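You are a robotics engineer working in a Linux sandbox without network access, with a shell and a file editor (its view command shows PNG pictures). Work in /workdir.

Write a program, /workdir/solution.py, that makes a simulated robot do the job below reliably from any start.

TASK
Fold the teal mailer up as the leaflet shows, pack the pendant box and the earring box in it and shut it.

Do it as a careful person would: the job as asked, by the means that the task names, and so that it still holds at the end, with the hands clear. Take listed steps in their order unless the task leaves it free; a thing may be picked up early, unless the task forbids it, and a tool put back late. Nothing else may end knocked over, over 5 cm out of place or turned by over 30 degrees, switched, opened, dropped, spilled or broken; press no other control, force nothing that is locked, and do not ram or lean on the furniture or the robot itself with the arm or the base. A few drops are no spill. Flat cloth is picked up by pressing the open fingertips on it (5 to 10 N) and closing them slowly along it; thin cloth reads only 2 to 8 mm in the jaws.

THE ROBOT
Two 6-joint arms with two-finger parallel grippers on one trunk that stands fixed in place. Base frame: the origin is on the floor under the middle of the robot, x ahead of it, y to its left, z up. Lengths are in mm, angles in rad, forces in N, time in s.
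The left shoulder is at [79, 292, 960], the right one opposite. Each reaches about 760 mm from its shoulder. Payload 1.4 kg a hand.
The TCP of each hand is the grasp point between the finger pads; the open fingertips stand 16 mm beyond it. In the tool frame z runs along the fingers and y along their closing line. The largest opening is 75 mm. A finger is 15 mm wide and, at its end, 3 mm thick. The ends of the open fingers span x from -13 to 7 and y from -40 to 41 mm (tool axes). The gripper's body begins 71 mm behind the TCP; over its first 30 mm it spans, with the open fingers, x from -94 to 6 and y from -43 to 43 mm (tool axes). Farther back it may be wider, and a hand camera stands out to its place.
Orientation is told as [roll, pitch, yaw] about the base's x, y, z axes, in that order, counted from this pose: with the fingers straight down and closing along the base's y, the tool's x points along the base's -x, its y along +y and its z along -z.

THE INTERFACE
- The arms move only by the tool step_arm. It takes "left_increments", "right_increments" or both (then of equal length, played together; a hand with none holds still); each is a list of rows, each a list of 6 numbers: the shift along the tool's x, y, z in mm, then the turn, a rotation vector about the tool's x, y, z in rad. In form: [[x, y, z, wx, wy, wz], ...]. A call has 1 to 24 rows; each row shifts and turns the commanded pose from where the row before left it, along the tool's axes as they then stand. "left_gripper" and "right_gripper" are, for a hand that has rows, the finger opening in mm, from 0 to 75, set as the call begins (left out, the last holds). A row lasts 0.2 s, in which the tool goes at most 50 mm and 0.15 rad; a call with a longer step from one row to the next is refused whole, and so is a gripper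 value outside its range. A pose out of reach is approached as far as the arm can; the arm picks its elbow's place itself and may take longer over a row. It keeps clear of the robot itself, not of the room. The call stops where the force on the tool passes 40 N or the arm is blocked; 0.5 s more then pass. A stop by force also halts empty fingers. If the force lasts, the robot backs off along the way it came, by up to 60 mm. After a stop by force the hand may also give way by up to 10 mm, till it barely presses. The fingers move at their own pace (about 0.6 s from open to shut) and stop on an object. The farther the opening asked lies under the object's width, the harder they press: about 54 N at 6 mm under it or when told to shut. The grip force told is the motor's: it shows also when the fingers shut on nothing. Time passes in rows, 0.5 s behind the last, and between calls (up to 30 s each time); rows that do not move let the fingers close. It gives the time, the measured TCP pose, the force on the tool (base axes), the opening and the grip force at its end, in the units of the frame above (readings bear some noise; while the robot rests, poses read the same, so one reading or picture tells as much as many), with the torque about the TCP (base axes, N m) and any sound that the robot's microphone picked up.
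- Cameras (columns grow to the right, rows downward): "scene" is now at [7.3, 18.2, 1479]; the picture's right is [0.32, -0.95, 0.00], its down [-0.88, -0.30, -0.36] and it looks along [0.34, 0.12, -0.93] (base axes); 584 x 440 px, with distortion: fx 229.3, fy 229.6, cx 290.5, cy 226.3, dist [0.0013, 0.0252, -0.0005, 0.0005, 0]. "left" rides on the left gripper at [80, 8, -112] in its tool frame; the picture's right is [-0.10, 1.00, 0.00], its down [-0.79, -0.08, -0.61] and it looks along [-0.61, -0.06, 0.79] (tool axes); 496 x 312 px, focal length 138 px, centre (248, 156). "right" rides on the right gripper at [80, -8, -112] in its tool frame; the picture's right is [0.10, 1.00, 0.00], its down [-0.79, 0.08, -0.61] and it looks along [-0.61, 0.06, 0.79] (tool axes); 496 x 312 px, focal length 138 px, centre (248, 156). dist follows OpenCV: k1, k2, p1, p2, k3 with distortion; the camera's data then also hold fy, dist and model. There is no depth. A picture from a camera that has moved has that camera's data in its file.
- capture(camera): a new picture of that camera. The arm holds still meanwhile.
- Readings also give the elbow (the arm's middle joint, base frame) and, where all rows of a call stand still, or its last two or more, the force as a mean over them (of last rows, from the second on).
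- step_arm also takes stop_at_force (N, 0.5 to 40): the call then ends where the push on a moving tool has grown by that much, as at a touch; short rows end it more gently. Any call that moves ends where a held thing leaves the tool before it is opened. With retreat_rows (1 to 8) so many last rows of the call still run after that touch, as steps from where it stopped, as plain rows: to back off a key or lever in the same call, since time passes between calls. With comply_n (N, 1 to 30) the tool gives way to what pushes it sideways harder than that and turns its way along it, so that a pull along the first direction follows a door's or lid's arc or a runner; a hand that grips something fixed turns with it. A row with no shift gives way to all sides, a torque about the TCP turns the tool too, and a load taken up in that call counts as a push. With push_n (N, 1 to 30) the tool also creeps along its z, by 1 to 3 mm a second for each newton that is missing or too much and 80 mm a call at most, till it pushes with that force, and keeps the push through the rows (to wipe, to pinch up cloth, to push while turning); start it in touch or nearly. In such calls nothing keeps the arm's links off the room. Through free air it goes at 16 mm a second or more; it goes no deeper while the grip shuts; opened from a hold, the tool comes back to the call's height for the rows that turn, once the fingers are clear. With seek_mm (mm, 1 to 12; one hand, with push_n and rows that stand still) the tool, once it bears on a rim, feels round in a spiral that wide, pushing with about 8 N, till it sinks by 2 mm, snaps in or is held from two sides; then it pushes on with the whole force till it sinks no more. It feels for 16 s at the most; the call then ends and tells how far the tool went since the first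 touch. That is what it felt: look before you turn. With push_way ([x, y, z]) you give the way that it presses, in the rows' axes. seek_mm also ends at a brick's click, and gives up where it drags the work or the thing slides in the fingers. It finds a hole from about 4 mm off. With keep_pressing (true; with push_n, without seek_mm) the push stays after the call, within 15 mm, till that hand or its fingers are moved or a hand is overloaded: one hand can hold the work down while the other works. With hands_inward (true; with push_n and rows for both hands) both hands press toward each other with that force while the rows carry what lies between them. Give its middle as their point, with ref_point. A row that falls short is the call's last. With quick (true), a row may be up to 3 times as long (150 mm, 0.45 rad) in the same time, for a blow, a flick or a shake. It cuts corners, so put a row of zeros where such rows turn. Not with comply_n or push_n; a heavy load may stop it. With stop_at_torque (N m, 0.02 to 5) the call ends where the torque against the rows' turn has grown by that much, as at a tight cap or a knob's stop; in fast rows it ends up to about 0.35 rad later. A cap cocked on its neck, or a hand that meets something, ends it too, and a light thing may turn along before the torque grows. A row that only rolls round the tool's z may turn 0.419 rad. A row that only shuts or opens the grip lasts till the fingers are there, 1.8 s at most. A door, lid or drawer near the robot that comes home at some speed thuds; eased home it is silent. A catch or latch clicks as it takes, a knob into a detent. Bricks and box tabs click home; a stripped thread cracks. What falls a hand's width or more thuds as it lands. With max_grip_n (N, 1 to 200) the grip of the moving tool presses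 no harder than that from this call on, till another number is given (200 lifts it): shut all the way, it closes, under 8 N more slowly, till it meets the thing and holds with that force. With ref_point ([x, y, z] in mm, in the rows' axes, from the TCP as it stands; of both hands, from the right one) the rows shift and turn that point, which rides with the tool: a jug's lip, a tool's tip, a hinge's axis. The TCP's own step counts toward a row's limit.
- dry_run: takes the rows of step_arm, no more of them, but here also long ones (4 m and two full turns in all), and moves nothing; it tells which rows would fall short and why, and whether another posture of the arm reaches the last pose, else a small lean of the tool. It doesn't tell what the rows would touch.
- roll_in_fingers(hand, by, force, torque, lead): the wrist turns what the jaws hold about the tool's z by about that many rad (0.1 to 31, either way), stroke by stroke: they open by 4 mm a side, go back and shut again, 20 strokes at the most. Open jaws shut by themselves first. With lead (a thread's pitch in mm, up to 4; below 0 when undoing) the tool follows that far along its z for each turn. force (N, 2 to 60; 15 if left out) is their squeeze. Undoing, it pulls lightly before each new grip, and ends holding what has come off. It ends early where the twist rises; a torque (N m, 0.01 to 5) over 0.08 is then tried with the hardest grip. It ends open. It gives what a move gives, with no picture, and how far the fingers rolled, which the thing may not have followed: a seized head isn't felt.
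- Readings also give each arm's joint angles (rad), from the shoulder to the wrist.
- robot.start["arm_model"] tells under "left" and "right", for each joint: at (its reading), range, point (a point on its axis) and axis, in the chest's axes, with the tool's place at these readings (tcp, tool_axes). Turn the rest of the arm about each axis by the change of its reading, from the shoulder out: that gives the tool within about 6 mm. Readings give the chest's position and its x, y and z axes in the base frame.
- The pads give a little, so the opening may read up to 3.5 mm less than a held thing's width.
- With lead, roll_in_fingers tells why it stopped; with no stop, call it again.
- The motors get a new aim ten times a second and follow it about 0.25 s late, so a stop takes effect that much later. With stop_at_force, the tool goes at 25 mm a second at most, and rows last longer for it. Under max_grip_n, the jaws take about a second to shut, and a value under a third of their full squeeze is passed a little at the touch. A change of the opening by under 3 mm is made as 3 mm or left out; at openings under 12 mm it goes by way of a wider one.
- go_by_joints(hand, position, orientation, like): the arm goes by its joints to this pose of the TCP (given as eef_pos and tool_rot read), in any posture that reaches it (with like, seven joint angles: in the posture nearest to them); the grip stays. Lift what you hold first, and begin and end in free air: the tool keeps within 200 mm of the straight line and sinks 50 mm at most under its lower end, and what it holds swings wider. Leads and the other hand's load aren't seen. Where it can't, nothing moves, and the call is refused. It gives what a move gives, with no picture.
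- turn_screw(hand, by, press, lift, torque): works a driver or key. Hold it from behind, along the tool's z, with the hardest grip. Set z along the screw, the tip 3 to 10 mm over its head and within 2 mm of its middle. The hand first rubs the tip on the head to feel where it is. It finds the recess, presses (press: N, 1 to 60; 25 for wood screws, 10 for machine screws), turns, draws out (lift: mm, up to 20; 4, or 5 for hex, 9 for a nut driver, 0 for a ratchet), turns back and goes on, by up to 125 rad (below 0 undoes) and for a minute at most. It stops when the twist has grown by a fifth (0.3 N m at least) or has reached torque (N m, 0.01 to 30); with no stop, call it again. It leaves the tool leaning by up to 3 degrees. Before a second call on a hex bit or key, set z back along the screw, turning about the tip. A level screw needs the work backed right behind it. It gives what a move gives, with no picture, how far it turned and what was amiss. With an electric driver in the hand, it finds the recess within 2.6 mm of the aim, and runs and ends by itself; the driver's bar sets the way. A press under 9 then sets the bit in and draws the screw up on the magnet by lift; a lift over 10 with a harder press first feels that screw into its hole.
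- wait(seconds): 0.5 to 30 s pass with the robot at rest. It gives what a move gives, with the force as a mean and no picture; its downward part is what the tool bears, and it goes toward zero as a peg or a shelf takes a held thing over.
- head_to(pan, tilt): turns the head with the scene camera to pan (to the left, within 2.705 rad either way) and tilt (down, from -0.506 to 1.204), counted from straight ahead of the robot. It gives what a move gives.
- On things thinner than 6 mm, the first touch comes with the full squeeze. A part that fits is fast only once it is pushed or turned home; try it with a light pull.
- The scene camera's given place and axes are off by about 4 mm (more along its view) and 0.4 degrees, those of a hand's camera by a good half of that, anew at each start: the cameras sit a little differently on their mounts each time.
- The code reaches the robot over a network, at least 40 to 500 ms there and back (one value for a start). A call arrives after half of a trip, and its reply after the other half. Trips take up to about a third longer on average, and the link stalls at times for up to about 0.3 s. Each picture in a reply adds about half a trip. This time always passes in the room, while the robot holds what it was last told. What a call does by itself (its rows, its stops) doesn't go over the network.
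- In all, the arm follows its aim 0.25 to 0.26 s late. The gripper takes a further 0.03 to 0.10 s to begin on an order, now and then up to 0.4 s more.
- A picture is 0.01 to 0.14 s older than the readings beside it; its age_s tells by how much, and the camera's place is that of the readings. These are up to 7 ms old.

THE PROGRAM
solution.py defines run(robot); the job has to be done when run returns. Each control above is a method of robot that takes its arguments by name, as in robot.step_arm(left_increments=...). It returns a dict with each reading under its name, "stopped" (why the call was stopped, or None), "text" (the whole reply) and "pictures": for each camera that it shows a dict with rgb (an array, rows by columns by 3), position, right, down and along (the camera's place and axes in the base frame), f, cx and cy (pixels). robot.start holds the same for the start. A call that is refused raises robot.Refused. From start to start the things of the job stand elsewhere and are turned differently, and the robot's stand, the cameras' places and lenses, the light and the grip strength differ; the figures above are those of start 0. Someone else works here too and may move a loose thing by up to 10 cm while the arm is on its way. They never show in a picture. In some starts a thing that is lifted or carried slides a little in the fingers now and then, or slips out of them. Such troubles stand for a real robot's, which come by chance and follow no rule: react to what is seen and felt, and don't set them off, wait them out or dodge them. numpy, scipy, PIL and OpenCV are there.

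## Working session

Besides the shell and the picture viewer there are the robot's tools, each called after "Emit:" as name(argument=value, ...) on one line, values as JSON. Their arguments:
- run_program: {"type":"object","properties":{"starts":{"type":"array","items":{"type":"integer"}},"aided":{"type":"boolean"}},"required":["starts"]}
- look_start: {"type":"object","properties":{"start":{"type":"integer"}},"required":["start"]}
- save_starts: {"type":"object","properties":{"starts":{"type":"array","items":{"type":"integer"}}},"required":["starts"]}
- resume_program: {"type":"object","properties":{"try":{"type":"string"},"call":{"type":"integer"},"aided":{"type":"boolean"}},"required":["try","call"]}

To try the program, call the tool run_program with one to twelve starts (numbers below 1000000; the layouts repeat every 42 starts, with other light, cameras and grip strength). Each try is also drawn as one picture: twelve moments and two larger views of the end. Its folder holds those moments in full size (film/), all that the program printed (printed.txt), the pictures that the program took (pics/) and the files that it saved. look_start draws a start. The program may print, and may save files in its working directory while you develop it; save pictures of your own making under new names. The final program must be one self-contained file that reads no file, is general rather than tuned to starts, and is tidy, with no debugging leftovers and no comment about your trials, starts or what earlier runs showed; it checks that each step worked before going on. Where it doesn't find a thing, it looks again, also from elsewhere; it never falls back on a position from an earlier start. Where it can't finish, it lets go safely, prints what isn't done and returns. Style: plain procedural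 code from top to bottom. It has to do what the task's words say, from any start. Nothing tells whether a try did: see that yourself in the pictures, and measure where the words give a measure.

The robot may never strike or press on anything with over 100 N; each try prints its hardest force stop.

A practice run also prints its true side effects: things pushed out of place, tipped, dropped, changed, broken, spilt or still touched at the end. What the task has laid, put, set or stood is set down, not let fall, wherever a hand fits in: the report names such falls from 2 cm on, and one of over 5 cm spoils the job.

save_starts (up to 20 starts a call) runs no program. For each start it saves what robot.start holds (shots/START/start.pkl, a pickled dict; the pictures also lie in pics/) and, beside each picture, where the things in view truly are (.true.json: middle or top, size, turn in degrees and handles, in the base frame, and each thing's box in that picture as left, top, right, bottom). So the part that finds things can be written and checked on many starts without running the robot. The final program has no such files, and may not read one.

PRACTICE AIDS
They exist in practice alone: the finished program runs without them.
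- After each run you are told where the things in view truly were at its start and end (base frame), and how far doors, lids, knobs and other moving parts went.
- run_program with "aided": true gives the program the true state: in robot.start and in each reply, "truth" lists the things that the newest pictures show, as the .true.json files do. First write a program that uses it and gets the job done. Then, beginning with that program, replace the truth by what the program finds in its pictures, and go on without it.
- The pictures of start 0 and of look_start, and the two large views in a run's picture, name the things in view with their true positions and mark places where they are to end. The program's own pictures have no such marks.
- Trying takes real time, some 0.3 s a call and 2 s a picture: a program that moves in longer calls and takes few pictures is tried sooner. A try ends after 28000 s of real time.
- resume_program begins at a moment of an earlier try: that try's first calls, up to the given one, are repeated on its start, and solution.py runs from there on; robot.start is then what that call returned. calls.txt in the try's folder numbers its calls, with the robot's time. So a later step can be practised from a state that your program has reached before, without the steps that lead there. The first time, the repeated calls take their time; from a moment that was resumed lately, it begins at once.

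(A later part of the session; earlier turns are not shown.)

```bash
cd /workdir; cat vision.py
```

```text
from motion import *
from scipy.optimize import least_squares


# ---------------------------------------------------------------- seeing the mailer

def rim_samples():
    """Points along the panels' borders: panel, place, direction, and whether the card is cut there rather than creased."""
    rows = []
    for i, outline in enumerate(OUTLINE):
        for a, b in zip(outline, np.roll(outline, -1, 0)):
            count = int(np.linalg.norm(b - a) / 6)
            for p in a + (b - a) * (np.arange(count)[:, None] + 0.5) / max(count, 1):
                x, y, _ = flat = apply(FLAT[i], [*p, 0])
                joined = [j for j in range(len(NAMES)) if i == PARENT[j] or j == PARENT[i]]
                creased = any(depth_in(NAMES[j], apply(inv(FLAT[j]), flat)) > -0.2 for j in joined)
                if not (abs(x) < 13 and y < -110 or abs(x) > 220 and abs(y) < 13):
                    rows.append((i, *p, *unit(b - a), not creased))
    rows = np.array(rows)
    return rows[:, 0].astype(int), rows[:, 1:3], rows[:, 3:5], rows[:, 5] > 0


def face_samples():
    grid = np.mgrid[3.5:190:14, -91:92:14].reshape(2, -1).T
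    rows = [(i, *p) for i, name in enumerate(NAMES) for p in grid - [94 * (i == 0), 0] if depth_in(name, p) > 3]
    return np.array(rows)[:, 0].astype(int), np.c_[np.array(rows)[:, 1:], np.zeros(len(rows))]


RIM_PANEL, RIM_PLACE, RIM_WAY, RIM_CUT = rim_samples()
FACE_PANEL, FACE_PLACE = face_samples()


def project(view, camera, points):
    p = apply(inv(camera), points)
    return np.where(p[..., 2:] > 15, p[..., :2] / np.maximum(p[..., 2:], 1) * view['f'] + view['centre'], -999)


def rays(view, camera, pixels):
    xy = (pixels - view['centre']) / view['f']
    return unit(np.concatenate([xy, np.ones_like(xy[..., :1])], -1) @ camera[:3, :3].T)


def sample(image, pixels):
    """The picture's values at these pixels; zero outside it."""
    flat = np.asarray(pixels, np.float32).reshape(-1, 2)
    padded = np.resize(flat, (len(flat) // 1000 + 1, 1000, 2))
    values = cv2.remap(image, padded, None, cv2.INTER_LINEAR)
    return values.reshape((-1,) + image.shape[2:])[:len(flat)].reshape(pixels.shape[:-1] + image.shape[2:])


def camera_of(view, x=None):
    """Where the camera truly stood, by the estimate x."""
    x = S['x'] if x is None else x
    name = view['name']
    seat = x[..., ARM[name] + 9 * (name in HANDS):][..., :6]
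    seat = view['seat'] @ pose(Rotation.from_rotvec(np.radians(seat[..., 3:])).as_matrix(), seat[..., :3])
    return calibrated(name, view['q'], x)[..., 5, :, :] @ seat if name in HANDS else seat


def prepare(name, picture):
    """A picture made ready for measuring: its colours, how teal each pixel is, and where the robot does not hide the room."""
    rgb, f, centre = picture['rgb'], picture['f'], np.array([picture['cx'], picture['cy']])
    if 'dist' in picture:
        given, wanted = (np.array([[f, 0, centre[0]], [0, fy, centre[1]], [0, 0, 1]]) for fy in (picture['fy'], f))
        rgb = cv2.undistort(rgb, given, np.array(picture['dist']), None, wanted)
    colour = cv2.GaussianBlur(rgb.astype(np.float32), (0, 0), 0.6)
    red, green, blue = np.moveaxis(colour, 2, 0)
    teal = np.clip((np.minimum(green, 0.5 * (green + blue)) - red) / (colour.mean(2) + 14) * 3.5 - 0.45, 0, 1)
    told = pose(np.array([picture['right'], picture['down'], picture['along']]).T, picture['position'])
    view = dict(name=name, f=f, centre=centre - 0.5, colour=colour, teal=teal, seat=told)
    if name in HANDS:
        seat = S['seat'].setdefault(name, inv(forward(name, S['q'][name])) @ told)
        S['q'][name] = inverse(name, told @ inv(seat))
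        view.update(q=S['q'][name], seat=seat)
    camera = camera_of(view)
    view['grid'] = np.moveaxis(np.mgrid[1.5:rgb.shape[0]:4, 1.5:rgb.shape[1]:4][::-1], 0, 2)
    way = rays(view, camera, view['grid'])
    hidden = np.zeros(way.shape[:2], bool)
    for height in (823, 907):
        far = (height - camera[2, 3]) / (way[..., 2] + 1e-9)
        hidden |= (far > 0) & (camera[0, 3] + far * way[..., 0] < 180)
    for hand in HANDS:
        centres, radii, _ = body(hand, S['q'][hand], S['reply'][hand + '_width'])
        upper = np.linspace([80, 300 * SIDE[hand], 940], centres[0], 7)
        centres, radii = np.vstack([centres, upper]), np.r_[radii, np.full(len(upper), 38)]
        far = np.linalg.norm(centres - camera[:3, 3], axis=1)
        seen = far > radii + 40 * (hand == name)
        wide = np.arcsin((radii[seen] + (1.5 if hand == name else 7)) / (far[seen] + 7)) + 2.5 / f
        hidden |= (way @ unit(centres - camera[:3, 3])[seen].T > np.cos(wide)).any(2)
    view['open'] = cv2.resize((~hidden).astype(np.float32), rgb.shape[1::-1])
    view['open'][:3] = view['open'][-3:] = view['open'][:, :3] = view['open'][:, -3:] = 0
    return view


def first_hit(frames, eye, way):
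    """For rays (K, n, 3) from the eye into K shapes: which panel each meets first, and how far off (inf for none)."""
    back = inv(frames).astype(np.float32)
    start = apply(back, eye.astype(np.float32)).astype(np.float32)[:, :, None]
    way = way.astype(np.float32)[:, None] @ np.swapaxes(back[..., :3, :3], -1, -2)
    far = -start[..., 2] / (way[..., 2] + 1e-9)
    lines = BORDER.astype(np.float32)
    outside = ((start[..., :2] + far[..., None] * way[..., :2]) @ np.swapaxes(lines[..., :2], 1, 2) + lines[:, None, :, 2]).max(-1)
    far = np.where((outside < 1.2) & (far > 0), far, np.inf)
    return far.argmin(1), far.min(1)


def rim_in_view(view, camera, frames, chosen):
    """The chosen rim samples of K shapes as the camera sees them: their place on the panel, pixel, outward direction,
    weight (zero where hidden or not to be made out) and whether more card lies beyond them."""
    F, eye = frames[:, RIM_PANEL[chosen]], camera[:3, 3]
    place, way = RIM_PLACE[chosen], RIM_WAY[chosen]
    along = (F[..., :3, :2] @ way[:, :, None])[..., 0]
    side = np.sign(((eye - F[..., :3, 3]) * F[..., :3, 2]).sum(-1))
    normal, outward = F[..., :3, 2] * side[..., None], np.cross(along, F[..., :3, 2])
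    points = (F[..., :3, :2] @ place[:, :, None])[..., 0] + F[..., :3, 3] + CARD * normal
    pixel = project(view, camera, points)
    step, aside = project(view, camera, points + along) - pixel, project(view, camera, points + outward) - pixel
    out = unit(step[..., ::-1] * [1, -1])
    across = (aside * out).sum(-1)
    out *= np.sign(across)[..., None]
    far = np.linalg.norm(points - eye, axis=-1)
    within, beyond = (first_hit(frames, eye, rays(view, camera, pixel + reach * out)) for reach in (-2.5, 2 + 2.5 * view['f'] / far[..., None]))
    seen = (within[0] == RIM_PANEL[chosen]) & (beyond[1] > far - np.where(RIM_CUT[chosen], 3, 14)) & (beyond[0] != RIM_PANEL[chosen]) | (
        (within[0] == RIM_PANEL[chosen]) & np.isinf(beyond[1]))
    inner = np.isfinite(beyond[1])
    alike = np.abs((frames[np.arange(len(frames))[:, None], beyond[0], :3, 2] * normal).sum(-1)) > 0.9
    cut_shows = RIM_CUT[chosen] & ((outward * (eye - points)).sum(-1) / far * 3 * view['f'] / far > 0.9)
    seen &= (~inner | ~alike | cut_shows) & (np.abs(across) > 0.15) & (sample(view['open'], pixel) > 0.9)
    weight = seen * np.minimum(np.linalg.norm(step, axis=-1) * 1.2, 1) * np.where(inner & ~cut_shows, 0.5, 1)
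    return np.concatenate([place + 0 * side[..., None], CARD * side[..., None]], -1), pixel, out, weight, inner


def edge_marks(view, pixel, out, inner, reach):
    """How much the picture looks like the card's edge at each half pixel within reach of these pixels."""
    steps = np.arange(-reach - 2, reach + 2.1, 0.5)
    at = pixel[..., None, :] + steps[:, None] * out[..., None, :]
    aside = 1.3 * out[..., None, ::-1] * [1, -1]
    colour, teal = (sample(view[key], at + aside) + sample(view[key], at - aside) for key in ('colour', 'teal'))
    change = np.linalg.norm(colour[..., 6:-2, :] - colour[..., 2:-6, :], axis=-1)
    change /= change + 0.3 * colour[..., :-8, 1] + 25
    return 1.5 * change * teal[..., :-8] / 2 * (1 - np.minimum(teal[..., 7:-1], teal[..., 8:]) / 2 * np.where(inner, 0.25, 0.9)[..., None])


def fit(views, x, P):
    """The estimate and its covariance after fitting the card's edges in these views; x and P are those before."""
    start, tight, doubt = x, np.linalg.inv(P), P
    everything = np.arange(len(RIM_PANEL))
    for trust in (0.002, 0.01, 0.05, 0.25, 1, 1):
        tried = x + np.vstack([np.zeros(SIZE), 0.02 * np.eye(SIZE)])
        frames = panels(tried)
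        rows = []
        for view in views:
            cameras = camera_of(view, tried)
            place, pixel, out, weight, inner = (a[0] for a in rim_in_view(view, cameras[0], frames[:1], everything))
            seen = weight > 0
            F = frames[:, RIM_PANEL[seen]]
            points = (F[..., :3, :3] @ place[seen, :, None])[..., 0] + F[..., :3, 3]
            pixels = project(view, cameras, points)
            J = ((pixels[1:] - pixels[0]) * out[seen]).sum(-1).T / 0.02
            spread = np.sqrt(((J @ doubt) * J).sum(1) + 1.5)
            reach = int(np.clip(2.5 * spread.max(initial=0), 4, 26))
            steps = np.arange(-reach, reach + 0.1, 0.5)
            marks = edge_marks(view, pixel[seen], out[seen], inner[seen], reach)
            best = (marks * np.exp(-0.2 * (steps / spread[:, None]) ** 2)).argmax(1)
            near = np.maximum(marks - 0.75 * marks[np.arange(len(best)), best, None], 0) * (np.abs(steps - steps[best, None]) < 1.6)
            found = np.clip((marks[np.arange(len(best)), best] - 0.15) / 0.25, 0, 1)
            noise = 0.5 + 0.6 * view['f'] / np.linalg.norm(points[0] - cameras[0, :3, 3], axis=1)
            rows.append(np.c_[J, near @ steps / (near.sum(1) + 1e-9), weight[seen], found, noise, RIM_PANEL[seen]])
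        rows = np.vstack(rows)
        J, (miss, weight, found, noise, owner) = rows[:, :SIZE], rows[:, SIZE:].T
        left = miss * 0
        for _ in range(5):
            agree = found / (1 + (left / (1.2 * noise * trust ** -0.25)) ** 2) ** 2
            weighted = J.T * (trust * weight * agree / (2.5 * noise) ** 2)
            doubt = np.linalg.inv(tight + weighted @ J)
            step = doubt @ (weighted @ miss - tight @ (x - start))
            left = miss - J @ step
        x = x + step
    owner = owner.astype(int)
    return x, doubt, np.bincount(owner, weight, len(NAMES)), np.bincount(owner, weight * found * (np.abs(left) < 1.6 * noise), len(NAMES))


# The estimate's doubt at the start, what is added to it from look to look, and the outline of an open finger.
ARM_DOUBT = [1, 1.5, 1.5, 4, 2, 3, 12, 10, 6, 1.6, 1.6, 3, 0.25, 0.25, 0.25, *[0] * 6]
DOUBT = np.array([15, 15, 4, *[0.3] * 19, *ARM_DOUBT, *ARM_DOUBT, 3, 3, 5, 0.4, 0.4, 0.4])
ARM_WANDER = [*[0.03] * 6, *[0.1] * 3, *[0] * 6, 0.15, 0.25, 0.3, 0.45, 0.35, 0.35]
WANDER = np.array([2.5, 2.5, 1.0, *[1.5] * 16, 0.1, 0.2, 0.2, *ARM_WANDER, *ARM_WANDER, *[0] * 6])
PLAY = [ARM[hand] + k for hand in HANDS for k in range(15, 21)]
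FINGER_LINES = np.array([[(-36.5, 38.1, -26), (-9.8, 37.5, 9.7)], [(6, 40.5, 11.1), (6, 44.8, -12.9)], [(6, 44.8, -12.9), (6, 58.9, -46.3)]])


def pictures(names=('left', 'right', 'scene')):
    return [prepare(name, S['robot'].capture(camera=name)['pictures'][name]) for name in names]


def seat_camera(view):
    """Take a hand camera's true seat from the outline of the open fingers."""
    part = ARM[view['name']] + np.arange(9, 15)
    lines = np.vstack([FINGER_LINES, FINGER_LINES[:, ::-1] * [1, -1, 1]])
    points = np.concatenate(np.linspace(lines[:, 0], lines[:, 1], 8)[1:-1])
    ahead = points + np.tile(unit(lines[:, 1] - lines[:, 0]), (6, 1))

    def seen(seat, points):
        return project(view, view['seat'] @ twist(np.r_[seat[:3], np.radians(seat[3:])]), points)

    seat = np.zeros(6)
    for reach in (6, 4, 3):
        pixel = seen(seat, points)
        out = unit((seen(seat, ahead) - pixel)[:, ::-1] * [1, -1])
        steps = np.arange(-reach - 1, reach + 1.1, 0.25)
        light = sample(view['colour'], pixel[:, None] + steps[:, None] * out[:, None]).mean(-1)
        rise, steps = light[:, 8:] - light[:, :-8], steps[4:-4]
        near = np.maximum(rise - 0.6 * rise.max(1, keepdims=True), 0) * (np.abs(steps - steps[rise.argmax(1), None]) < 1.6)
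        edge = pixel + (near @ steps / (near.sum(1) + 1e-9))[:, None] * out
        weight = np.clip((rise.max(1) - 15) / 25, 0, 1)
        found = least_squares(lambda s: np.r_[((seen(s, points) - edge) * out).sum(1) * weight / 0.6, s / DOUBT[part]], seat, loss='soft_l1')
        seat = found.x
    return part, seat, np.linalg.inv(found.jac.T @ found.jac)


def family(name):
    """A panel and all that hang on it."""
    return [name] + [n for child in NAMES if BLANK[child][0] == name for n in family(child)]


def covered(name, x):
    """Whether this flap is out of sight for good: an ear in a rolled wall, or a flap of the shut lid."""
    if 'ear' in name:
        return x[[SLOT[part] for part in family(name.split()[0] + ' outer wall')]].sum() > 250
    return BLANK[name][0] == 'lid' and x[SLOT['lid']] > 82


def varied(x, names, figures):
    shapes = np.tile(x[:22], (len(figures), 1))
    shapes[:, [SLOT[name] for name in names]] = figures
    return shapes


def locate(views, x, reach):
    """The mailer's place, within reach (mm, mm, degrees) of x, at which its panels cover the most teal."""
    def judge(figures):
        F = panels(x)[FACE_PANEL[::3]]
        points = apply(mailer(figures) @ inv(mailer(x)), (F[:, :3, :3] @ FACE_PLACE[::3, :, None])[..., 0] + F[:, :3, 3])
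        return sum(sample(cover, project(view, camera_of(view, x), points)).mean(1) for view, cover in zip(views, covers))

    covers = [cv2.GaussianBlur((view['teal'] - 0.6) * view['open'] * (2 if view['name'] == 'scene' else 1), (0, 0), 2) for view in views]
    return np.r_[search(x[:3] - reach, x[:3] + reach, judge, int(500 + np.prod(reach) / 1000), 9)[0], x[3:]]


def merit(views, result):
    """How well a fit accounts for the edges and for the teal in these views."""
    x, _, seen, matched = result
    total = (matched - 0.4 * seen).sum()
    for view in views:
        camera, pixels = camera_of(view, x), view['grid'].reshape(-1, 2)
        far = first_hit(panels(x)[None], camera[:3, 3], rays(view, camera, pixels)[None])[1][0]
        scale = view['f'] / far[np.isfinite(far)]
        total += 0.15 * (sample(view['cover'], pixels[np.isfinite(far)]) * np.minimum(1.2 * scale, 1) / scale ** 2).sum()
    return total


def card_marks(view):
    """For each pixel: how much it speaks for card there, or against it. Teal that may be a picture in the leaflet counts for nothing."""
    marks = (view['teal'] - 0.55) * view['open']
    if 'leaflet' in S['things']:
        (frame, half), camera = S['things']['leaflet'], camera_of(view)
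        eye, way = apply(inv(frame), camera[:3, 3]) - [0, 0, half[2]], rays(view, camera, view['grid']) @ frame[:3, :3]
        printed = (np.abs(eye - way * eye[2] / (way[..., 2:] + 1e-9))[..., :2] < half[:2]).all(2) & (way[..., 2] < 0)
        marks = np.minimum(marks, 1 - cv2.resize(printed.astype(np.float32), marks.shape[::-1]))
    return marks


def limits(name):
    return (-70, 160) if 'ear' in name or 'wing' in name else (-45, 125) if name in ('lid', 'tuck flap') else (-4, 125)


def scan(views, x, names, steady=0.02):
    """The angles of these creases at which the card best matches the pictures, and how much that gains."""
    moving = [INDEX[n] for n in set(sum(map(family, names), []))]
    chosen, faces = np.flatnonzero(np.isin(RIM_PANEL, moving)), np.isin(FACE_PANEL, moving)
    thinned = len(chosen) // 70 + 1
    before = x[[SLOT[name] for name in names]]
    grid = np.meshgrid(*[np.arange(*limits(name), 4 + 3 * (len(names) - 1)) for name in names])
    figures = np.vstack([before, np.reshape(grid, (len(names), -1)).T])
    frames = panels(varied(x, names, figures))
    marks = -steady * np.abs(figures - before).sum(1) - np.maximum(TABLE - 4 - card_points(frames)[..., 2].min(1), 0)
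    F = frames[:, FACE_PANEL[faces]]
    points = (F[..., :3, :3] @ FACE_PLACE[faces, :, None])[..., 0] + F[..., :3, 3]
    rest = frames[:1].copy()
    rest[:, moving, :3, 3] = 1e6
    for view in views:
        camera = camera_of(view, x)
        _, pixel, out, weight, inner = rim_in_view(view, camera, frames, chosen[::thinned])
        marks += thinned * (weight * (np.minimum(edge_marks(view, pixel, out, inner, 1.5).max(-1), 0.55) - 0.25)).sum(1)
        way, teal = points - camera[:3, 3], sample(view['cover'], project(view, camera, points))
        before_card = np.isfinite(first_hit(rest, camera[:3, 3], unit(way).reshape(1, -1, 3))[1]).reshape(teal.shape)
        size = np.abs((unit(way) * F[..., :3, 2]).sum(-1)) * np.minimum(1.2 * view['f'] / np.linalg.norm(way, axis=-1), 1)
        marks += (size * np.minimum(teal, ~before_card)).sum(1)
    return np.r_[varied(x, names, figures[marks.argmax(), None])[0], x[22:]], marks.max() - marks[0]


def estimate(views, loose=(), otherwise=None):
    """Bring the estimate up to date. The loose creases have been worked on and may stand anywhere;
    otherwise tells where creases would stand if the last step has failed."""
    def widened(names, by):
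        return P + np.diag(np.isin(np.arange(SIZE), [SLOT[name] for name in names]) * by ** 2)

    def better(start, P, by=0):
        result = fit(views, np.r_[start[:22], x[22:]], P)
        return result if merit(views, result) > merit(views, best) + by else best

    for view in views:
        view['cover'] = card_marks(view)
    x, P = S['x'].copy(), S['P'].copy()
    x[PLAY] = P[PLAY] = P[:, PLAY] = 0
    P += np.diag(WANDER ** 2)
    P = widened([*loose, *(otherwise or ())], 8)
    best = fit(views, x, P)
    for reach in ([50, 50, 20], [130, 130, 50]):
        if best[3].sum() < (0.6 if reach[0] < 100 else 0.45) * best[2].sum() + 5:
            P = widened(['x', 'y', 'yaw', 'tilt'], 5)
            best = better(x, P)
            best = better(locate(views, x, np.array(reach)), P)
    if otherwise:
        failed = np.r_[varied(best[0], list(otherwise), [list(otherwise.values())])[0], x[22:]]
        best = better(scan(views, failed, [name for name in otherwise if 'top' not in name])[0], P)
    for name in NAMES[1:]:
        if 'top' not in name and not covered(name, best[0]):
            names = [name, name.replace('outer', 'inner')][:1 + ('outer' in name and name in loose)]
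            found, gain = scan(views, best[0], names)
            doubt = 0 if name in loose else 3
            if np.abs(found - best[0]).max() > 6 and gain > 0.5 + doubt / 2:
                wide = widened(names, 8)
                result = better(found, wide, doubt)
                best, P = result, P if result is best else wide
    S['x'], S['P'], S['seen'], S['matched'] = best
    S['x'][[SLOT[name] for name in NAMES[1:] if covered(name, S['x'])]] = 90
```

```bash
cd /workdir; cat pack.py dev.py; cat v.sh w.sh embed.py off.py
```

```text
from ops import *


# ---------------------------------------------------------------- packing the boxes

CORNERS = np.array([(x, y, z) for x in (-1, 1) for y in (-1, 1) for z in (-1, 1)])


def in_tray(name):
    x, y, _ = (inv(mailer()) @ S['things'][name][0])[:3, 3]
    return abs(x) < 70 and abs(y) < 42 and name not in S['carried']


def seek(name, near, reach):
    """Look for a box from above, if need be from several sides."""
    tried = []
    for hand in ('right', 'right', 'left', 'right'):
        tried.append(overlook(hand, np.r_[near, TABLE + 20], 150 + 20 * len(tried), tried))
        views = pictures((hand, 'scene'))
        find_board(views, S['things']['board'][0][:2, 3], 120)
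        if spotted(views, name, near, reach + 60 * len(tried)):
            return
    raise Trouble('the %s is not to be seen' % name)


def spotted(views, name, near, reach):
    mark = find_item(views, name, near, reach, 0.22)
    debug('   spot', name, mark, S['things'][name][0][:3, 3], item_truth(name))
    return mark > 0.22


def check_place(name, hand):
    """With a hand about to touch a box: see where it is, and make sure that it is still there."""
    before = S['things'][name][0]
    if not spotted(pictures((hand, 'scene')), name, before[:2, 3], 130):
        seek(name, before[:2, 3], 130)
        raise Trouble('the %s was hidden' % name)
    frame, half = S['things'][name]
    turns = frame @ turn(2, np.arange(0, 360, 90 if half[0] == half[1] else 180))
    frame = turns[np.argmax(turns[:, :3, 0] @ before[:3, 0])]
    S['things'][name] = frame, half
    if np.linalg.norm(apply(frame, half) - apply(before, half)) > 22:
        raise Trouble('the %s has been moved' % name)
    return frame


def grips(name, figures):
    """Poses of the fingertips in a box's frame, as they come down and once they have shut."""
    half = ITEMS[name]
    quarter, skew, pitch, roll, along = figures.T
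    quarter = 90 * np.floor(quarter) if half[0] == half[1] else 180 * np.floor(quarter / 2)
    height = 4 + 6 * np.abs(np.sin(np.radians(pitch))) + half[1] * np.abs(np.sin(np.radians(roll)))
    middle = turn(2, quarter) @ shift(along * (half[0] - 10), 0, height - half[2])
    return middle @ turn(2, skew) @ turn(0, roll) @ turn(1, pitch) @ DOWN, middle @ turn(1, pitch) @ DOWN


def reaching(T):
    return np.stack([shift(0, 0, 24) @ T @ shift(0, 0, -30), T], -3)


def plan_grip(hand, name):
    def judge(figures):
        cost = np.abs(figures[:, 1:] - [0, -30, 0, 0]) @ [0.15, 0.08, 0.7, 1.5]
        return rate(hand, reaching(S['things'][name][0] @ grips(name, figures)[0]), 75, None, cost)

    figures, mark = search([0, -22, -50, -10, -1], [3.99, 22, 50, 10, 1], judge, 1000, 6)
    return mark, hand, figures


def plan_put(hand, name, held, tray):
    """Where to set a box down that is held so: in one half of the tray, or else on the table.
    Gives the mark and the box's pose in the mailer's frame."""
    half = ITEMS[name]
    others = [thing for key, thing in S['things'].items() if key != name]

    def frames(figures):
        x, y, quarter, yaw, pitch, roll = figures.T
        F = shift(x, y) @ turn(0, roll) @ turn(1, pitch) @ turn(2, 90 * np.floor(quarter) + yaw)
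        return shift(0, 0, 2 * CARD * tray - apply(F, CORNERS * half)[..., 2].min(1)) @ F

    def judge(figures):
        F = frames(figures)
        corners, T = apply(F, CORNERS * half), mailer() @ F @ held
        placed = apply(mailer(), corners)
        free = np.min([box_distance(placed, *thing) for thing in others], (0, 2))
        if tray:
            inner = (corners[..., 0] * np.sign(figures[:, :1])).min(1)
            cost = 2 * np.maximum(np.abs(corners[..., :2]) - [70, 41], 0).max(1).sum(1) + 0.3 * np.maximum(10 - inner, 0) + 2 * np.maximum(-5 - inner, 0)
            cost += 2 * np.maximum(9 - free, 0) + 0.05 * np.abs(figures[:, 3]) + 0.15 * np.abs(figures[:, 1] - 2)
        else:
            free = np.min([free, inland(placed).min(1), card_distance(panels(shape()), placed.mean(1)).min(0) - 70], 0)
            cost = np.maximum(35 - free, 0) + 0.05 * np.abs(np.linalg.norm(T[:, :2, 3] - [60, 300 * SIDE[hand]], axis=1) - 530)
            cost += 0.015 * np.linalg.norm(T[:, :3, 3] - where(hand)[:3, 3], axis=1)
        return rate(hand, shift(0, 0, [95 * tray, 40, 0]) @ T[:, None], 2 * half[1] + 4, None, cost + 0.25 * np.abs(figures[:, 4:]).sum(1))

    high = np.array([50, 20, 3.99, 20, 13, 13] if tray else [400, 300, 3.99, 45, 10, 10])
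    figures, mark = search(-high * [1, 1, 0, 1, 1, 1], high, judge, 1500 if tray else 4000, 7)
    return mark, frames(figures[None])[0]


def pick(name, hand, figures):
    """Take a box by two opposite sides and lift it."""
    half = ITEMS[name]
    touch, held = (T[0] for T in grips(name, figures[None]))
    approach(hand, reaching(S['things'][name][0] @ touch), 75)
    T = check_place(name, hand) @ touch
    settle(hand, shift(0, 0, 12) @ T @ shift(0, 0, -16))
    move(hand, T, speed=8)
    move(hand, T, grip=0, max_grip_n=30, rest=6)
    debug('pick', name, figures, (where(hand) - T)[:3, 3], S['reply'][hand + '_force'], S['reply'][hand + '_width'], S['reply'][hand + '_grasp_force'])
    spots = [(x, y, 0) for x in np.linspace(-1, 1, 4) * (half[0] - 8) for y in np.linspace(-1, 1, 3) * (half[1] - 8)]
    S['load'][hand] = np.c_[apply(inv(held), spots), np.full(len(spots), 11)]
    S['carried'][name], S['opening'][hand] = (hand, held), S['reply'][hand + '_width']
    del S['things'][name]
    if abs(S['opening'][hand] - 2 * half[1] - 1) < 7:
        move(hand, [shift(0, 0, 15) @ T, shift(0, 0, 30) @ T @ shift(0, 0, -25)], speed=10)


def put(name):
    """Set the carried box down in the tray, or where that cannot be done with this grip, on the table."""
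    def check():
        if abs(S['reply'][hand + '_width'] - 2 * ITEMS[name][1] - 1) > 7:
            raise Trouble('the %s is not between the fingers' % name)

    hand, held = S['carried'][name]
    check()
    load = S['load'].pop(hand)
    mark, place = plan_put(hand, name, held, True)
    if mark < -6:
        mark, place = max((mark, place), plan_put(hand, name, held, False), key=lambda plan: plan[0])
    S['load'][hand] = load
    debug('put', name, mark, described(mailer() @ place @ held))
    height = 80 if abs(place[0, 3]) < 70 and abs(place[1, 3]) < 42 else 30
    approach(hand, shift(0, 0, [height, 0]) @ mailer() @ place @ held, None)
    check()
    look_again(hand)
    T = mailer() @ place @ held
    settle(hand, shift(0, 0, height) @ T)
    move(hand, [shift(0, 0, 8) @ T, T], speed=9)
    move(hand, T, [0, 0, -1.5], speed=5)
    debug('   down', (where(hand) - T)[:3, 3], S['reply'][hand + '_force'], S['reply'][hand + '_width'])
    release(name)
    move(hand, shift(0, 0, [20, height + 15]) @ T, speed=12)
    if not spotted(pictures((hand, 'scene')), name, T[:2, 3], 70):
        seek(name, T[:2, 3], 70)


def release(name):
    hand, held = S['carried'].pop(name)
    del S['load'][hand]
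    frame = where(hand) @ inv(held)
    S['things'][name] = pose(turn(2, np.degrees(np.arctan2(frame[1, 0], frame[0, 0]))), [*frame[:2, 3], TABLE + 2 * CARD + ITEMS[name][2]]), ITEMS[name]
    move(hand, S['goal'][hand][0], grip=min(S['opening'][hand] + 8, 75), max_grip_n=200, rest=2)


def plan_drag(name, quarter):
    """How the shut right hand hooks one side of a box and draws it to where it can be gripped.
    Gives the mark for that and the later grip, the path in the box's frame and where the box should end."""
    frame, half = S['things'].pop(name)
    balls, gaps, side = hand_balls(0)[:36], np.arange(3, 34, 3), turn(2, quarter)
    out, wide, _ = np.abs(half @ side[:3, :3])

    def hooks(figures):
        yaw, toward, lean, along, stroke = figures.T
        R = inv(frame) @ stance(yaw, toward, lean)
        tried = pose(R[:, None], (side @ shift(out + gaps, along[:, None], half[2] - 9))[..., :3, 3])
        clear = (box_distance(apply(tried, balls[:, :3]), np.eye(4), half) - balls[:, 3]).min(-1) > 0
        touch = tried[np.arange(len(figures)), clear.argmax(1)]
        steps = shift([6, 6, 0, 0] - stroke[:, None] * [0, 0, 0.5, 1], 0, [26, 0, 0, 0])
        share = stroke / (1 + (along / 25) ** 2)  # a box that is drawn off its middle turns rather than follows
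        after = frame @ side @ shift(-share) @ turn(2, np.degrees(share * along / 25 ** 2)) @ inv(side)
        return side @ steps @ inv(side) @ touch[:, None], after, ~clear.any(1)

    def judge(figures):
        paths, after, jammed = hooks(figures)
        way = after[:, :2, 3] - [60, -300]
        awry = np.degrees(np.arccos(np.abs(unit(way)[:, None] @ after[:, :2, :1 + (half[0] == half[1])]).max((1, 2)).clip(0, 1)))
        cost = 0.15 * np.maximum(np.linalg.norm(way, axis=1) + 1.3 * np.maximum(awry - 12, 0) - 640, 0) + 99 * jammed + 0.03 * figures[:, 4]
        for key, thing in S['things'].items():
            if key == 'board' and frame[2, 3] > thing[0][2, 3] + half[2]:
                cost += 0.3 * np.maximum(np.abs(apply(inv(thing[0]), after[:, :3, 3])[:, :2]) - BOARD[:2] + 15, 0).sum(1)
            else:
                cost += 0.3 * np.maximum(5 - box_distance(apply(after, CORNERS * half), *thing).min(1), 0)
        return rate('right', frame @ paths, 0, None, cost + 0.2 * np.maximum(figures[:, 2] - 58, 0))

    figures, _ = search([-270, -270, 0, 8 - wide, 20], [90, 90, 72, wide - 8, 60], judge, 2500, 10)
    (path,), (after,), _ = hooks(figures[None])
    mark = rate('right', (frame @ path)[None], 0)[0]
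    S['things'][name] = after, half
    mark = min(mark + 6, plan_grip('right', name)[0])
    S['things'][name] = frame, half
    return mark, name, path, after


def drag(name, path, after, hand='right'):
    approach(hand, shift(0, 0, [15, 0]) @ S['things'][name][0] @ path[:2], 0)
    above, *path = check_place(name, hand) @ path
    settle(hand, above)
    move(hand, path, speed=7)
    debug('drag', name, described(where(hand)), described(path[-1]), S['reply'][hand + '_force'])
    move(hand, shift(*(0.15 * (path[0] - path[-1])[:3, 3] + [0, 0, 30])) @ path[-1], speed=10)
    S['things'][name] = after, ITEMS[name]
    seek(name, after[:2, 3], 20)


def pack_step():
    """Bring one more box a step nearer to the tray."""
    for name in S['carried']:
        return put(name)
    left = [name for name in ITEMS if not in_tray(name)]
    (mark, hand, figures), name = max(((plan_grip(hand, name), name) for name in left for hand in HANDS), key=lambda plan: plan[0][0])
    debug('grip', name, mark, hand, figures)
    if mark < 0:
        drawn, *way = max((plan_drag(name, quarter) for name in left for quarter in (0, 90, 180, 270)), key=lambda plan: plan[0])
        debug('drag', way[0], drawn)
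        if drawn > mark + 4:
            return drag(*way)
    if mark < -35:
        raise Trouble('no hand can grip the ' + name)
    pick(name, hand, figures)
    put(name)
from main import *
import sys, pickle, os, time
np.set_printoptions(precision=1, suppress=True, linewidth=200)
FAKE = os.environ.get('FAKE')
def debug(*a): print('%6.1f' % S['reply']['clock'], *[round(x, 1) if isinstance(x, float) else x for x in a])
def described(T):
    T = inv(mailer()) @ T; u = -T[:3, 2]; lean = np.degrees(np.arccos(np.clip(u[2], -1, 1))); to = np.degrees(np.arctan2(u[1], u[0]))
    R = turn(2, to) @ turn(1, -lean) @ turn(2, -to) @ T
    return '(%.0f %.0f %.0f|y%.0f l%.0f>%.0f)' % (*T[:3, 3], np.degrees(np.arctan2(-R[1, 0], -R[0, 0])), lean, to)
def short(n): return ''.join(w[0] for w in n.split())
def changes():
    "what has truly changed since it was last told"
    out = []
    for n in NAMES[1:]:
        t = S['true'].get('teal mailer ' + n)
        if t and abs(t['now'] - S['told'].get(n, 0)) >= 1.5: S['told'][n] = t['now']; out.append('%s %.0f' % (short(n), t['now']))
    m = S['true'].get('teal mailer')
    if m:
        p = np.array([*m['centre'], m['yaw'], m['tilt']])
        if np.abs(p - S['told'].get('at', 0)).max() >= 2: S['told']['at'] = p; out.append('at %d,%d,%d,%d t%d' % tuple(p))
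    return ' '.join(out)
def report(loose):
    if FAKE or not S['true']: return
    bad = ['%s %.0f(%.0f)' % (short(n), angle(n), S['fresh']['teal mailer ' + n]['now']) for n in NAMES[1:] if 'teal mailer ' + n in S['fresh'] and abs(angle(n) - S['fresh']['teal mailer ' + n]['now']) > 4]
    m = S['true'].get('teal mailer'); c = changes()
    d = S['x'][:3] - [*m['centre'][:2], m['yaw']] if m else S['x'][:3] * 0
    moved = np.abs(d - S.get('offset', 99)).max() > 2.5
    if moved: S['offset'] = d
    if bad or c or moved or S['matched'].sum() < .65 * S['seen'].sum(): debug('  look %d/%d' % (S['matched'].sum(), S['seen'].sum()), c, 'off %s' % d if moved else '', 'WRONG ' + ' '.join(bad) if bad else '')
    S['log'].append(dict(tag='estimate', loose=loose, x=S['x'].copy(), P=S['P'].copy()))
    for n in NAMES[1:] if S.get('cheat') else ():
        t = S['fresh'].get('teal mailer ' + n)
        if t and abs(angle(n) - t['now']) > 6: S['x'][SLOT[n]] = t['now']
    S['fresh'] = {}
def true_things():
    T = S['true']
    for n, key in (('order board', 'board'), ('mailer leaflet', 'leaflet'), ('pendant box', 'pendant box'), ('earring box', 'earring box')):
        if n in T: S['things'][key] = shift(*T[n]['centre']) @ turn(2, T[n]['yaw']), np.array(T[n]['size']) / 2
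    if 'mailer leaflet' in T:
        t = T['mailer leaflet']
        S['things']['leaflet'] = shift(*t['centre']) @ turn(2, t['yaw']) @ turn(0, 54) @ shift(0, 0, -58), np.array([210, 164, 60.])
    if 'order board' not in T and 'pendant box' in T and 'earring box' in T and 'board' not in S['things']:
        a, b = np.array(T['pendant box']['centre']), np.array(T['earring box']['centre'])
        S['things']['board'] = shift(*(a + b)[:2] / 2, 746) @ turn(2, np.degrees(np.arctan2(*(a - b)[1::-1]))), np.array([100, 60, 6.])
def peek(hand, name, tell=True):
    if FAKE: S['true'].setdefault('teal mailer ' + name, {'now': 0})
    if FAKE or not S['true']: return
    S['fresh'] = {}; S['robot'].capture(camera=hand)
    if 'teal mailer ' + name not in S['fresh']: S['robot'].capture(camera='scene')
    if 'teal mailer ' + name not in S['fresh']: S['robot'].capture(camera=other(hand))
    c = tell and changes()
    if c: print('         peek', c)
    S['fresh'] = {}
class Counted:
    def __init__(s, r): s.r = r
    def __getattr__(s, k):
        v = getattr(s.r, k)
        if k in ('start', 'Refused'): return v
        def call(**a):
            S['calls'] += 1
            r = v(**a)
            if FAKE: return r
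            with open('texts.txt', 'a') as f: print('##', S['calls'], k, {n: len(x) if 'increm' in n else x for n, x in a.items()}, '\n' + r['text'], file=f)
            for l in r['text'].split('\n'):
                if any(w in l.lower() for w in ('click', 'sound', 'thud')): debug('SOUND', l)
            if k == 'capture':
                new = {t['name']: t for t in r.get('truth') or []}; S['true'].update(new); S['fresh'].update(new)
                S['log'].append(dict(tag='pic', cam=a['camera'], pic=r['pictures'][a['camera']], truth=r.get('truth'), q=dict(S['q']), x=S['x'].copy(), seat=dict(S['seat']), r={k: v for k, v in S['reply'].items() if k != 'pictures'}))
            return r
        return call
def item_truth(name):
    t = S['fresh'].get(name)
    return t and (t['centre'], t['yaw'], t['tilt'])
if FAKE:
    def look(*loose, by=None, otherwise=None): pass
    def survey():
        m = S['true']['teal mailer']; S['x'][:3] = *m['centre'][:2], m['yaw']; true_things(); S['surveyed'] = True
        import pickle; c = pickle.load(open('/workdir/corners.pkl', 'rb'))[int(FAKE) % 42]
        corner = lying_at(np.array(c), 0); S['edge'] = np.r_[corner[:2, 1], corner[:2, 1] @ c[:2]]; S['things']['wall'] = corner @ shift(300), np.array([300, 2000, 2000])
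    def spotted(views, name, near, reach): return True
    def find_board(*a): pass
    def pictures(*a): return []
begin0, stage0, run0 = begin, stage, run
def begin(robot):
    if not FAKE: sys.stdout = open('out.txt', 'w', buffering=1)
    if 'STATE' in globals(): return resume(robot)
    begin0(Counted(robot))
    S.update(calls=0, log=[], told={}, fresh={}, passed=set())
    S['true'] = {t['name']: t for t in robot.start.get('truth') or []}
def checkpoint(name=''):
    "the state, to be embedded for resume_program"
    state = {k: v for k, v in S.items() if k not in ('robot', 'log')}
    state['reply'] = {k: v for k, v in S['reply'].items() if k not in ('pictures', 'truth')}
    if not FAKE: pickle.dump(state, open('state_%d.pkl' % S['calls'], 'wb'))
    debug('==', S['calls'], name)
def stage(what, done, step, tries, enough=None):
    def marked():
        checkpoint(what); step()
    key = what + str(S.get('rolled', ''))
    if key not in S['passed']: stage0(what, done, marked, tries, enough)
    S['passed'].add(key)
    if what == 'roll the left wall': S['passed'].discard('fold the left lid wing')
def resume(robot):
    import base64
    S.update(pickle.loads(base64.b64decode(STATE)), robot=Counted(robot), log=[])
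    if FAKE:
        robot.G = globals(); robot.T = {h: forward(h, S['sent'][h]) for h in HANDS}; robot.w = dict(S['opening']); note(robot.reply())
    elif 'left_eef_pos' in robot.start: note(robot.start)
def run(robot):
    t = time.time()
    try: run0(robot)
    except Exception:
        import traceback; traceback.print_exc(file=sys.stdout)
    if S['true'] and not FAKE: S['told'] = {}; look()
    debug('END real %d cpu %d' % (time.time() - t, time.process_time()))
    if not FAKE: pickle.dump(S['log'], open('log.pkl', 'wb'))
#!/bin/bash
# v.sh run from to [width]: log between two clock times, without the chatter
awk -v a=$2 -v b=$3 '{t=($1+0>0)?$1+0:t} t>=a && t<=b' runs/$1/out.txt | grep -v -E "${X:-SOUND|squeezed|seating|shutting|room}" | sed -E 's/ +/ /g; s/^ ([0-9]+)\.[0-9]/\1/' | cut -c1-${4:-170}
#!/bin/bash
# like v.sh, without plain looks
./v.sh $1 $2 $3 400 | sed -E 's/ WRONG.*//; s/ off \[[^]]*\]//; s/ look [0-9]+\/[0-9]+/ L/' | grep -v -E '^[0-9]+ L *$' | grep -v -E "${Y:- got | push | pin (left|right) }" | sed -E 's/^[0-9]+ (plan|L) /\1 /; s/ work//' | cut -c1-${4:-150} | awk '/==/{printf "\n"} {printf "%s | ", $0} END {print ""}'
"embed.py RUN name -> state.py"
import sys,base64,glob,pickle
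r=glob.glob('/workdir/runs/%s*'%sys.argv[1].zfill(3))[0]
b=open('%s/state_%s.pkl'%(r,sys.argv[2]),'rb').read()
open('/workdir/state.py','w').write('STATE = %r\n'%base64.b64encode(b))
print(r.split('/')[-1],'call',pickle.loads(b)['calls'])
"offline planning: from off import *; load(run, name) or fresh(start)"
import os; os.environ['FAKE']='1'
import ops, dev, pickle, glob, builtins, util
from dev import *
import motion, model, vision, pack, things, main
def load(run,name):
    S.update(pickle.load(open(glob.glob('/workdir/runs/%03d*/state_%s.pkl'%(run,name))[0],'rb'))); S['reply']={'clock':0,'text':''}
def fresh(n=15,things=True):
    class R: start=util.start(n)
    R.start['truth']=list(util.truth(n).values()); begin(R); m=S['true']['teal mailer']; S['x'][:3]=*m['centre'][:2],m['yaw']; true_things()
    if not things: S['things']={}; S['edge']=np.array([1,0,0.])
for m in (ops,motion,vision,pack,things,main): m.debug=lambda *a: None; m.described=described
def seta(**k):
    for n,v in k.items():
        n={short(m):m for m in NAMES[1:]}.get(n,n); S['x'][SLOT[n]]=v
def why(hand,path,shapes,opening=0,touching=.3):
    q=joints_for(hand,path); c,r,b=body(hand,q,opening); slack=np.maximum(0,16-.3*b)*touching-r
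    d=card_distance(panels(np.atleast_2d(shapes)),c)+slack
    k=np.unravel_index(d.argmin(),d.shape)
    lim=np.minimum(q-LOW,HIGH-q); j=np.unravel_index(lim.argmin(),lim.shape)
    return 'table %.0f card %.0f(%s step %d ball %d h%.0f) plate %.0f joint%d %.0f(step %d) '%((c[...,2]-TABLE+slack).min(),d.min(),short(NAMES[k[1]]),k[0],k[2],b[k[2]],(plate_distance(c)-r-12)[...,4:].min(),j[1],lim.min(),j[0])+' '.join('%s %.0f'%(n,(box_distance(c,*t)+slack).min()) for n,t in S['things'].items() if n in('board','leaflet'))
```

```bash
cd /workdir; export OMP_NUM_THREADS=1 OPENBLAS_NUM_THREADS=1; for s in 2 3 20 34 41; do echo "--- $s"; grep -n -E "== .*(lid wing|shut the lid)" runs/079_start$s/out.txt | awk '{print $1,$2,$3,$4,$5,$6,$7,$8,$9}' | tr '\n' ';' | cut -c1-600; echo; done; t=$(grep -E "== 509" runs/079_start2/out.txt | awk '{print int($1)}'); ./v.sh 079_start2 $t $((t+230)) 190
```

```text
--- 2
20: 141.8 == 80 fold the left lid wing;56: 350.5 == 183 flatten the lid wing ;191: 887.0 == 509 fold the right lid wing;200: 927.9 == 532 fold the right lid wing;207: 951.2 == 548 fold the left lid wing;216:1000.4 == 575 shut the lid   ;224:1025.7 == 592 shut the lid   ;231:1050.5 == 609 shut the lid   ;257:1105.6 == 647 shut the lid   ;265:1136.5 == 657 shut the lid   ;291:1181.5 == 692 shut the lid   ;301:1235.4 == 719 shut the lid   ;307:1263.1 == 729 shut the lid   ;

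--- 3
21: 161.9 == 83 fold the left lid wing;26: 184.4 == 96 fold the left lid wing;68: 425.6 == 216 flatten the lid wing ;290:1384.2 == 782 fold the right lid wing ;299:1424.9 == 808 fold the right lid wing ;308:1472.7 == 833 fold the right lid wing ;315:1500.3 == 848 fold the left lid wing ;324:1552.8 == 875 shut the lid   ;333:1607.7 == 902 shut the lid   ;360:1673.0 == 941 shut the lid   ;366:1697.9 == 951 shut the lid   ;392:1751.8 == 987 shut the lid   ;398:1778.9 == 997 shut the lid   ;406:1812.3 == 1017 shut the lid   ;412:1834.0 == 1027 shut the lid   ;

--- 20
23: 182.9 == 91 fold the left lid wing;27: 210.8 == 106 fold the left lid wing;98: 681.2 == 324 flatten the lid wing ;277:1707.1 == 786 fold the right lid wing ;286:1756.8 == 808 fold the right lid wing ;293:1791.0 == 824 fold the right lid wing ;300:1822.5 == 840 fold the left lid wing ;308:1889.5 == 867 shut the lid   ;316:1950.6 == 893 shut the lid   ;343:2023.7 == 932 shut the lid   ;368:2080.0 == 963 shut the lid   ;377:2134.4 == 989 shut the lid   ;

--- 34
28: 187.1 == 96 fold the left lid wing;82: 505.0 == 253 flatten the lid wing ;273:1443.4 == 701 fold the right lid wing ;282:1495.9 == 725 fold the right lid wing ;289:1521.9 == 740 fold the right lid wing ;296:1548.9 == 754 fold the left lid wing ;305:1609.7 == 780 fold the left lid wing ;312:1635.6 == 796 shut the lid   ;319:1665.8 == 812 shut the lid   ;345:1729.0 == 848 shut the lid   ;351:1759.0 == 859 shut the lid   ;357:1785.0 == 870 shut the lid   ;363:1804.4 == 880 shut the lid   ;369:1828.0 == 890 shut the lid   ;394:1885.8 == 926 shut the lid   ;

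--- 41
21: 136.8 == 85 fold the left lid wing;26: 156.0 == 100 fold the left lid wing;30: 167.5 == 109 fold the left lid wing;35: 178.6 == 119 fold the left lid wing;38: 187.8 == 129 fold the left lid wing;41: 203.2 == 140 fold the left lid wing;44: 213.5 == 150 fold the left lid wing;47: 227.8 == 160 fold the left lid wing;115: 504.6 == 348 flatten the lid wing ;258:1095.8 == 730 fold the right lid wing ;267:1134.6 == 754 fold the left lid wing ;276:1178.9 == 779 fold the left lid wing ;283:1198.8 == 795 shut the lid   ;292:1229.5 == 815 shut the lid   ;318:1283.7 == 856 shut the lid   ;325:1317.3 =

887 spot earring box 0.3 [434.4 100.5 749.1] ([430.0, 102.0, 752.0], -166.0, 0)
887 == 509 fold the right lid wing
887 plan right right lid wing work 8 pin 14
899 look 119/162 WRONG lfe 90(-63)
906 clamp left (-38 -51 41|y-1 l32>-171) [-2.3, 1.1, 3.2] 2.7 35.8
914 look 105/111 at 440,67,742,-76 t1 WRONG lfe 90(-63) rwt 83(79)
914 push right (117 65 115|y77 l86>-9) (101 21 114|y43 l83>-37) (51 44 118|y50 l79>-35)
922 got (119 63 111|y78 l86>-9)(102 20 109|y43 l82>-37)(58 52 112|y48 l78>-38) [-1.2, -4.4, 1.3]
 peek l -5 rlw 141 at 445,73,743,-72 t1
927 look 238/317 l -0 rlw 78 at 444,71,742,-74 t0 WRONG lfe 90(-62) rwt 84(78) riw 96(101)
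927 == 532 fold the right lid wing
927 plan right right lid wing work 15, same pin
937 look 100/105 WRONG lfe 90(-62) rwt 84(78) riw 96(101)
937 push right (93 22 117|y133 l61>-23) (73 18 115|y114 l62>-45) (53 45 118|y113 l59>-42)
945 got (93 22 115|y133 l61>-23)(70 16 116|y115 l62>-43)(53 50 123|y113 l61>-42) [-2.9, -1.7, 0.5]
 peek l -6 rlw 171 at 443,68,741,-75 t0
951 look 177/223 l -2 rlw 95 WRONG lfe 90(-62) rwt 84(78) riw 96(101) rlw 90(95)
951 == 548 fold the left lid wing
951 plan left left lid wing work 10 pin 15
969 look 126/168 WRONG lfe 90(-62) rwt 84(78) riw 96(101)
976 clamp right (61 -54 34|y180 l9>-37) [-2.2, -2.3, 1.3] 2.4 36.1
984 look 91/115 at 445,68,743,-76 t2 WRONG rwt 84(78) riw 96(101)
984 push left (-116 65 118|y87 l70>169) (-101 19 117|y69 l57>176) (-51 43 120|y95 l73>-146)
994 got (-116 64 117|y88 l70>169)(-103 16 116|y69 l57>174)(-53 41 109|y95 l71>-146) [-0.9, 1.1, 1.2]
 peek l -6 llw 155 at 445,63,742,-78 t0
1000.4 look 162/216 l -2 llw 87 at 447,65,742,-76 t0 WRONG rwt 84(78) riw 96(101)
1000.4 == 575 shut the lid
1000.4 plan left tuck flap work 10, same pin
1007.2 look 79/99 WRONG rwt 84(78) riw 96(101)
1007.2 fork left [ 0.9 61.4 63.6 32. 50.6] (-50 61 196|y1 l61>179) (-50 42 191|y-21 l68>-165)
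1019.0 got (-49 29 170|y-51 l83>-154) (-50 29 172|y-51 l84>-154) [-0.5, 0.9, 3.0] 5.7 3.3
 peek fw 84 l 5 tf 65 at 450,65,742,-76 t0
1021.5 stopped: stopped in row 8 (left hand): the held thing left the tool; the commanded pose is now the measured one [] [-1.1, -1.5, 0.2] [-0.2, -0.7, -1.6]
1025.7 look 160/238 bw 90 l -0 tf 32 at 441,71,743,-75 t1 WRONG tf 23(32) rwt 84(78) riw 96(101)
1025.7 == 592 shut the lid
1025.7 plan left tuck flap work 8, same pin
1032.7 look 91/129 WRONG tf 24(32) rwt 84(78) riw 96(101)
1032.7 fork left [ 1. 60.6 69.3 30.9 49.7] (-48 39 193|y-14 l63>-167) (-48 33 189|y-26 l73>-167)
1043.7 got (-48 20 168|y-58 l85>-158) (-48 22 170|y-58 l85>-157) [-0.7, 0.1, 4.7] 5.1 1.5
 peek l 8 tf 67 at 439,69,741,-74 t0
1050.5 look 134/228 l 4 tf 42 at 442,75,743,-75 t1 WRONG rwt 83(78) riw 96(101)
1050.5 == 609 shut the lid
1050.5 plan right tuck flap work 7 pin 9
1065.8 look 47/70 fw 86 l 2 at 443,75,741,-75 t0 WRONG rwt 83(78) riw 96(101)
1069.6 prop left (-2 57 33|y72 l54>164)
1077.6 look 70/93 tf 36 at 441,74,741,-75 t0 WRONG lfe 90(-63) riw 96(101)
1077.6 shut right [ 0.9 50. 10.9 19.8 12.3]
 peek l 12 tf 57 at 439,74,741,-74 t0
 peek l 18 tf 75
 peek l 36 tf 39 at 431,71,741,-74 t0
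 peek l 47 at 429,70,741,-74 t0
 peek l 62
 peek l 79 llw 89
 peek l 85 at 409,65,741,-76 t0
 peek tf 35 at 407,64,741,-77 t0
 peek tf 28
1105.6 look 142/182 l 68 tf 30 at 403,62,741,-77 t0 WRONG tf 25(30) lfe 90(-64) rwt 84(78) riw 96(101)
1105.6 == 647 shut the lid
1105.6 plan right tuck flap work -25, same pin
1105.6 plan right tuck flap work -24 pin 14
1105.6 plan right tuck flap work -25, same pin
1105.6 plan right tuck flap work -40 pin 14
While trying to shut the lid: the hands cannot get at the tuck flap.
```

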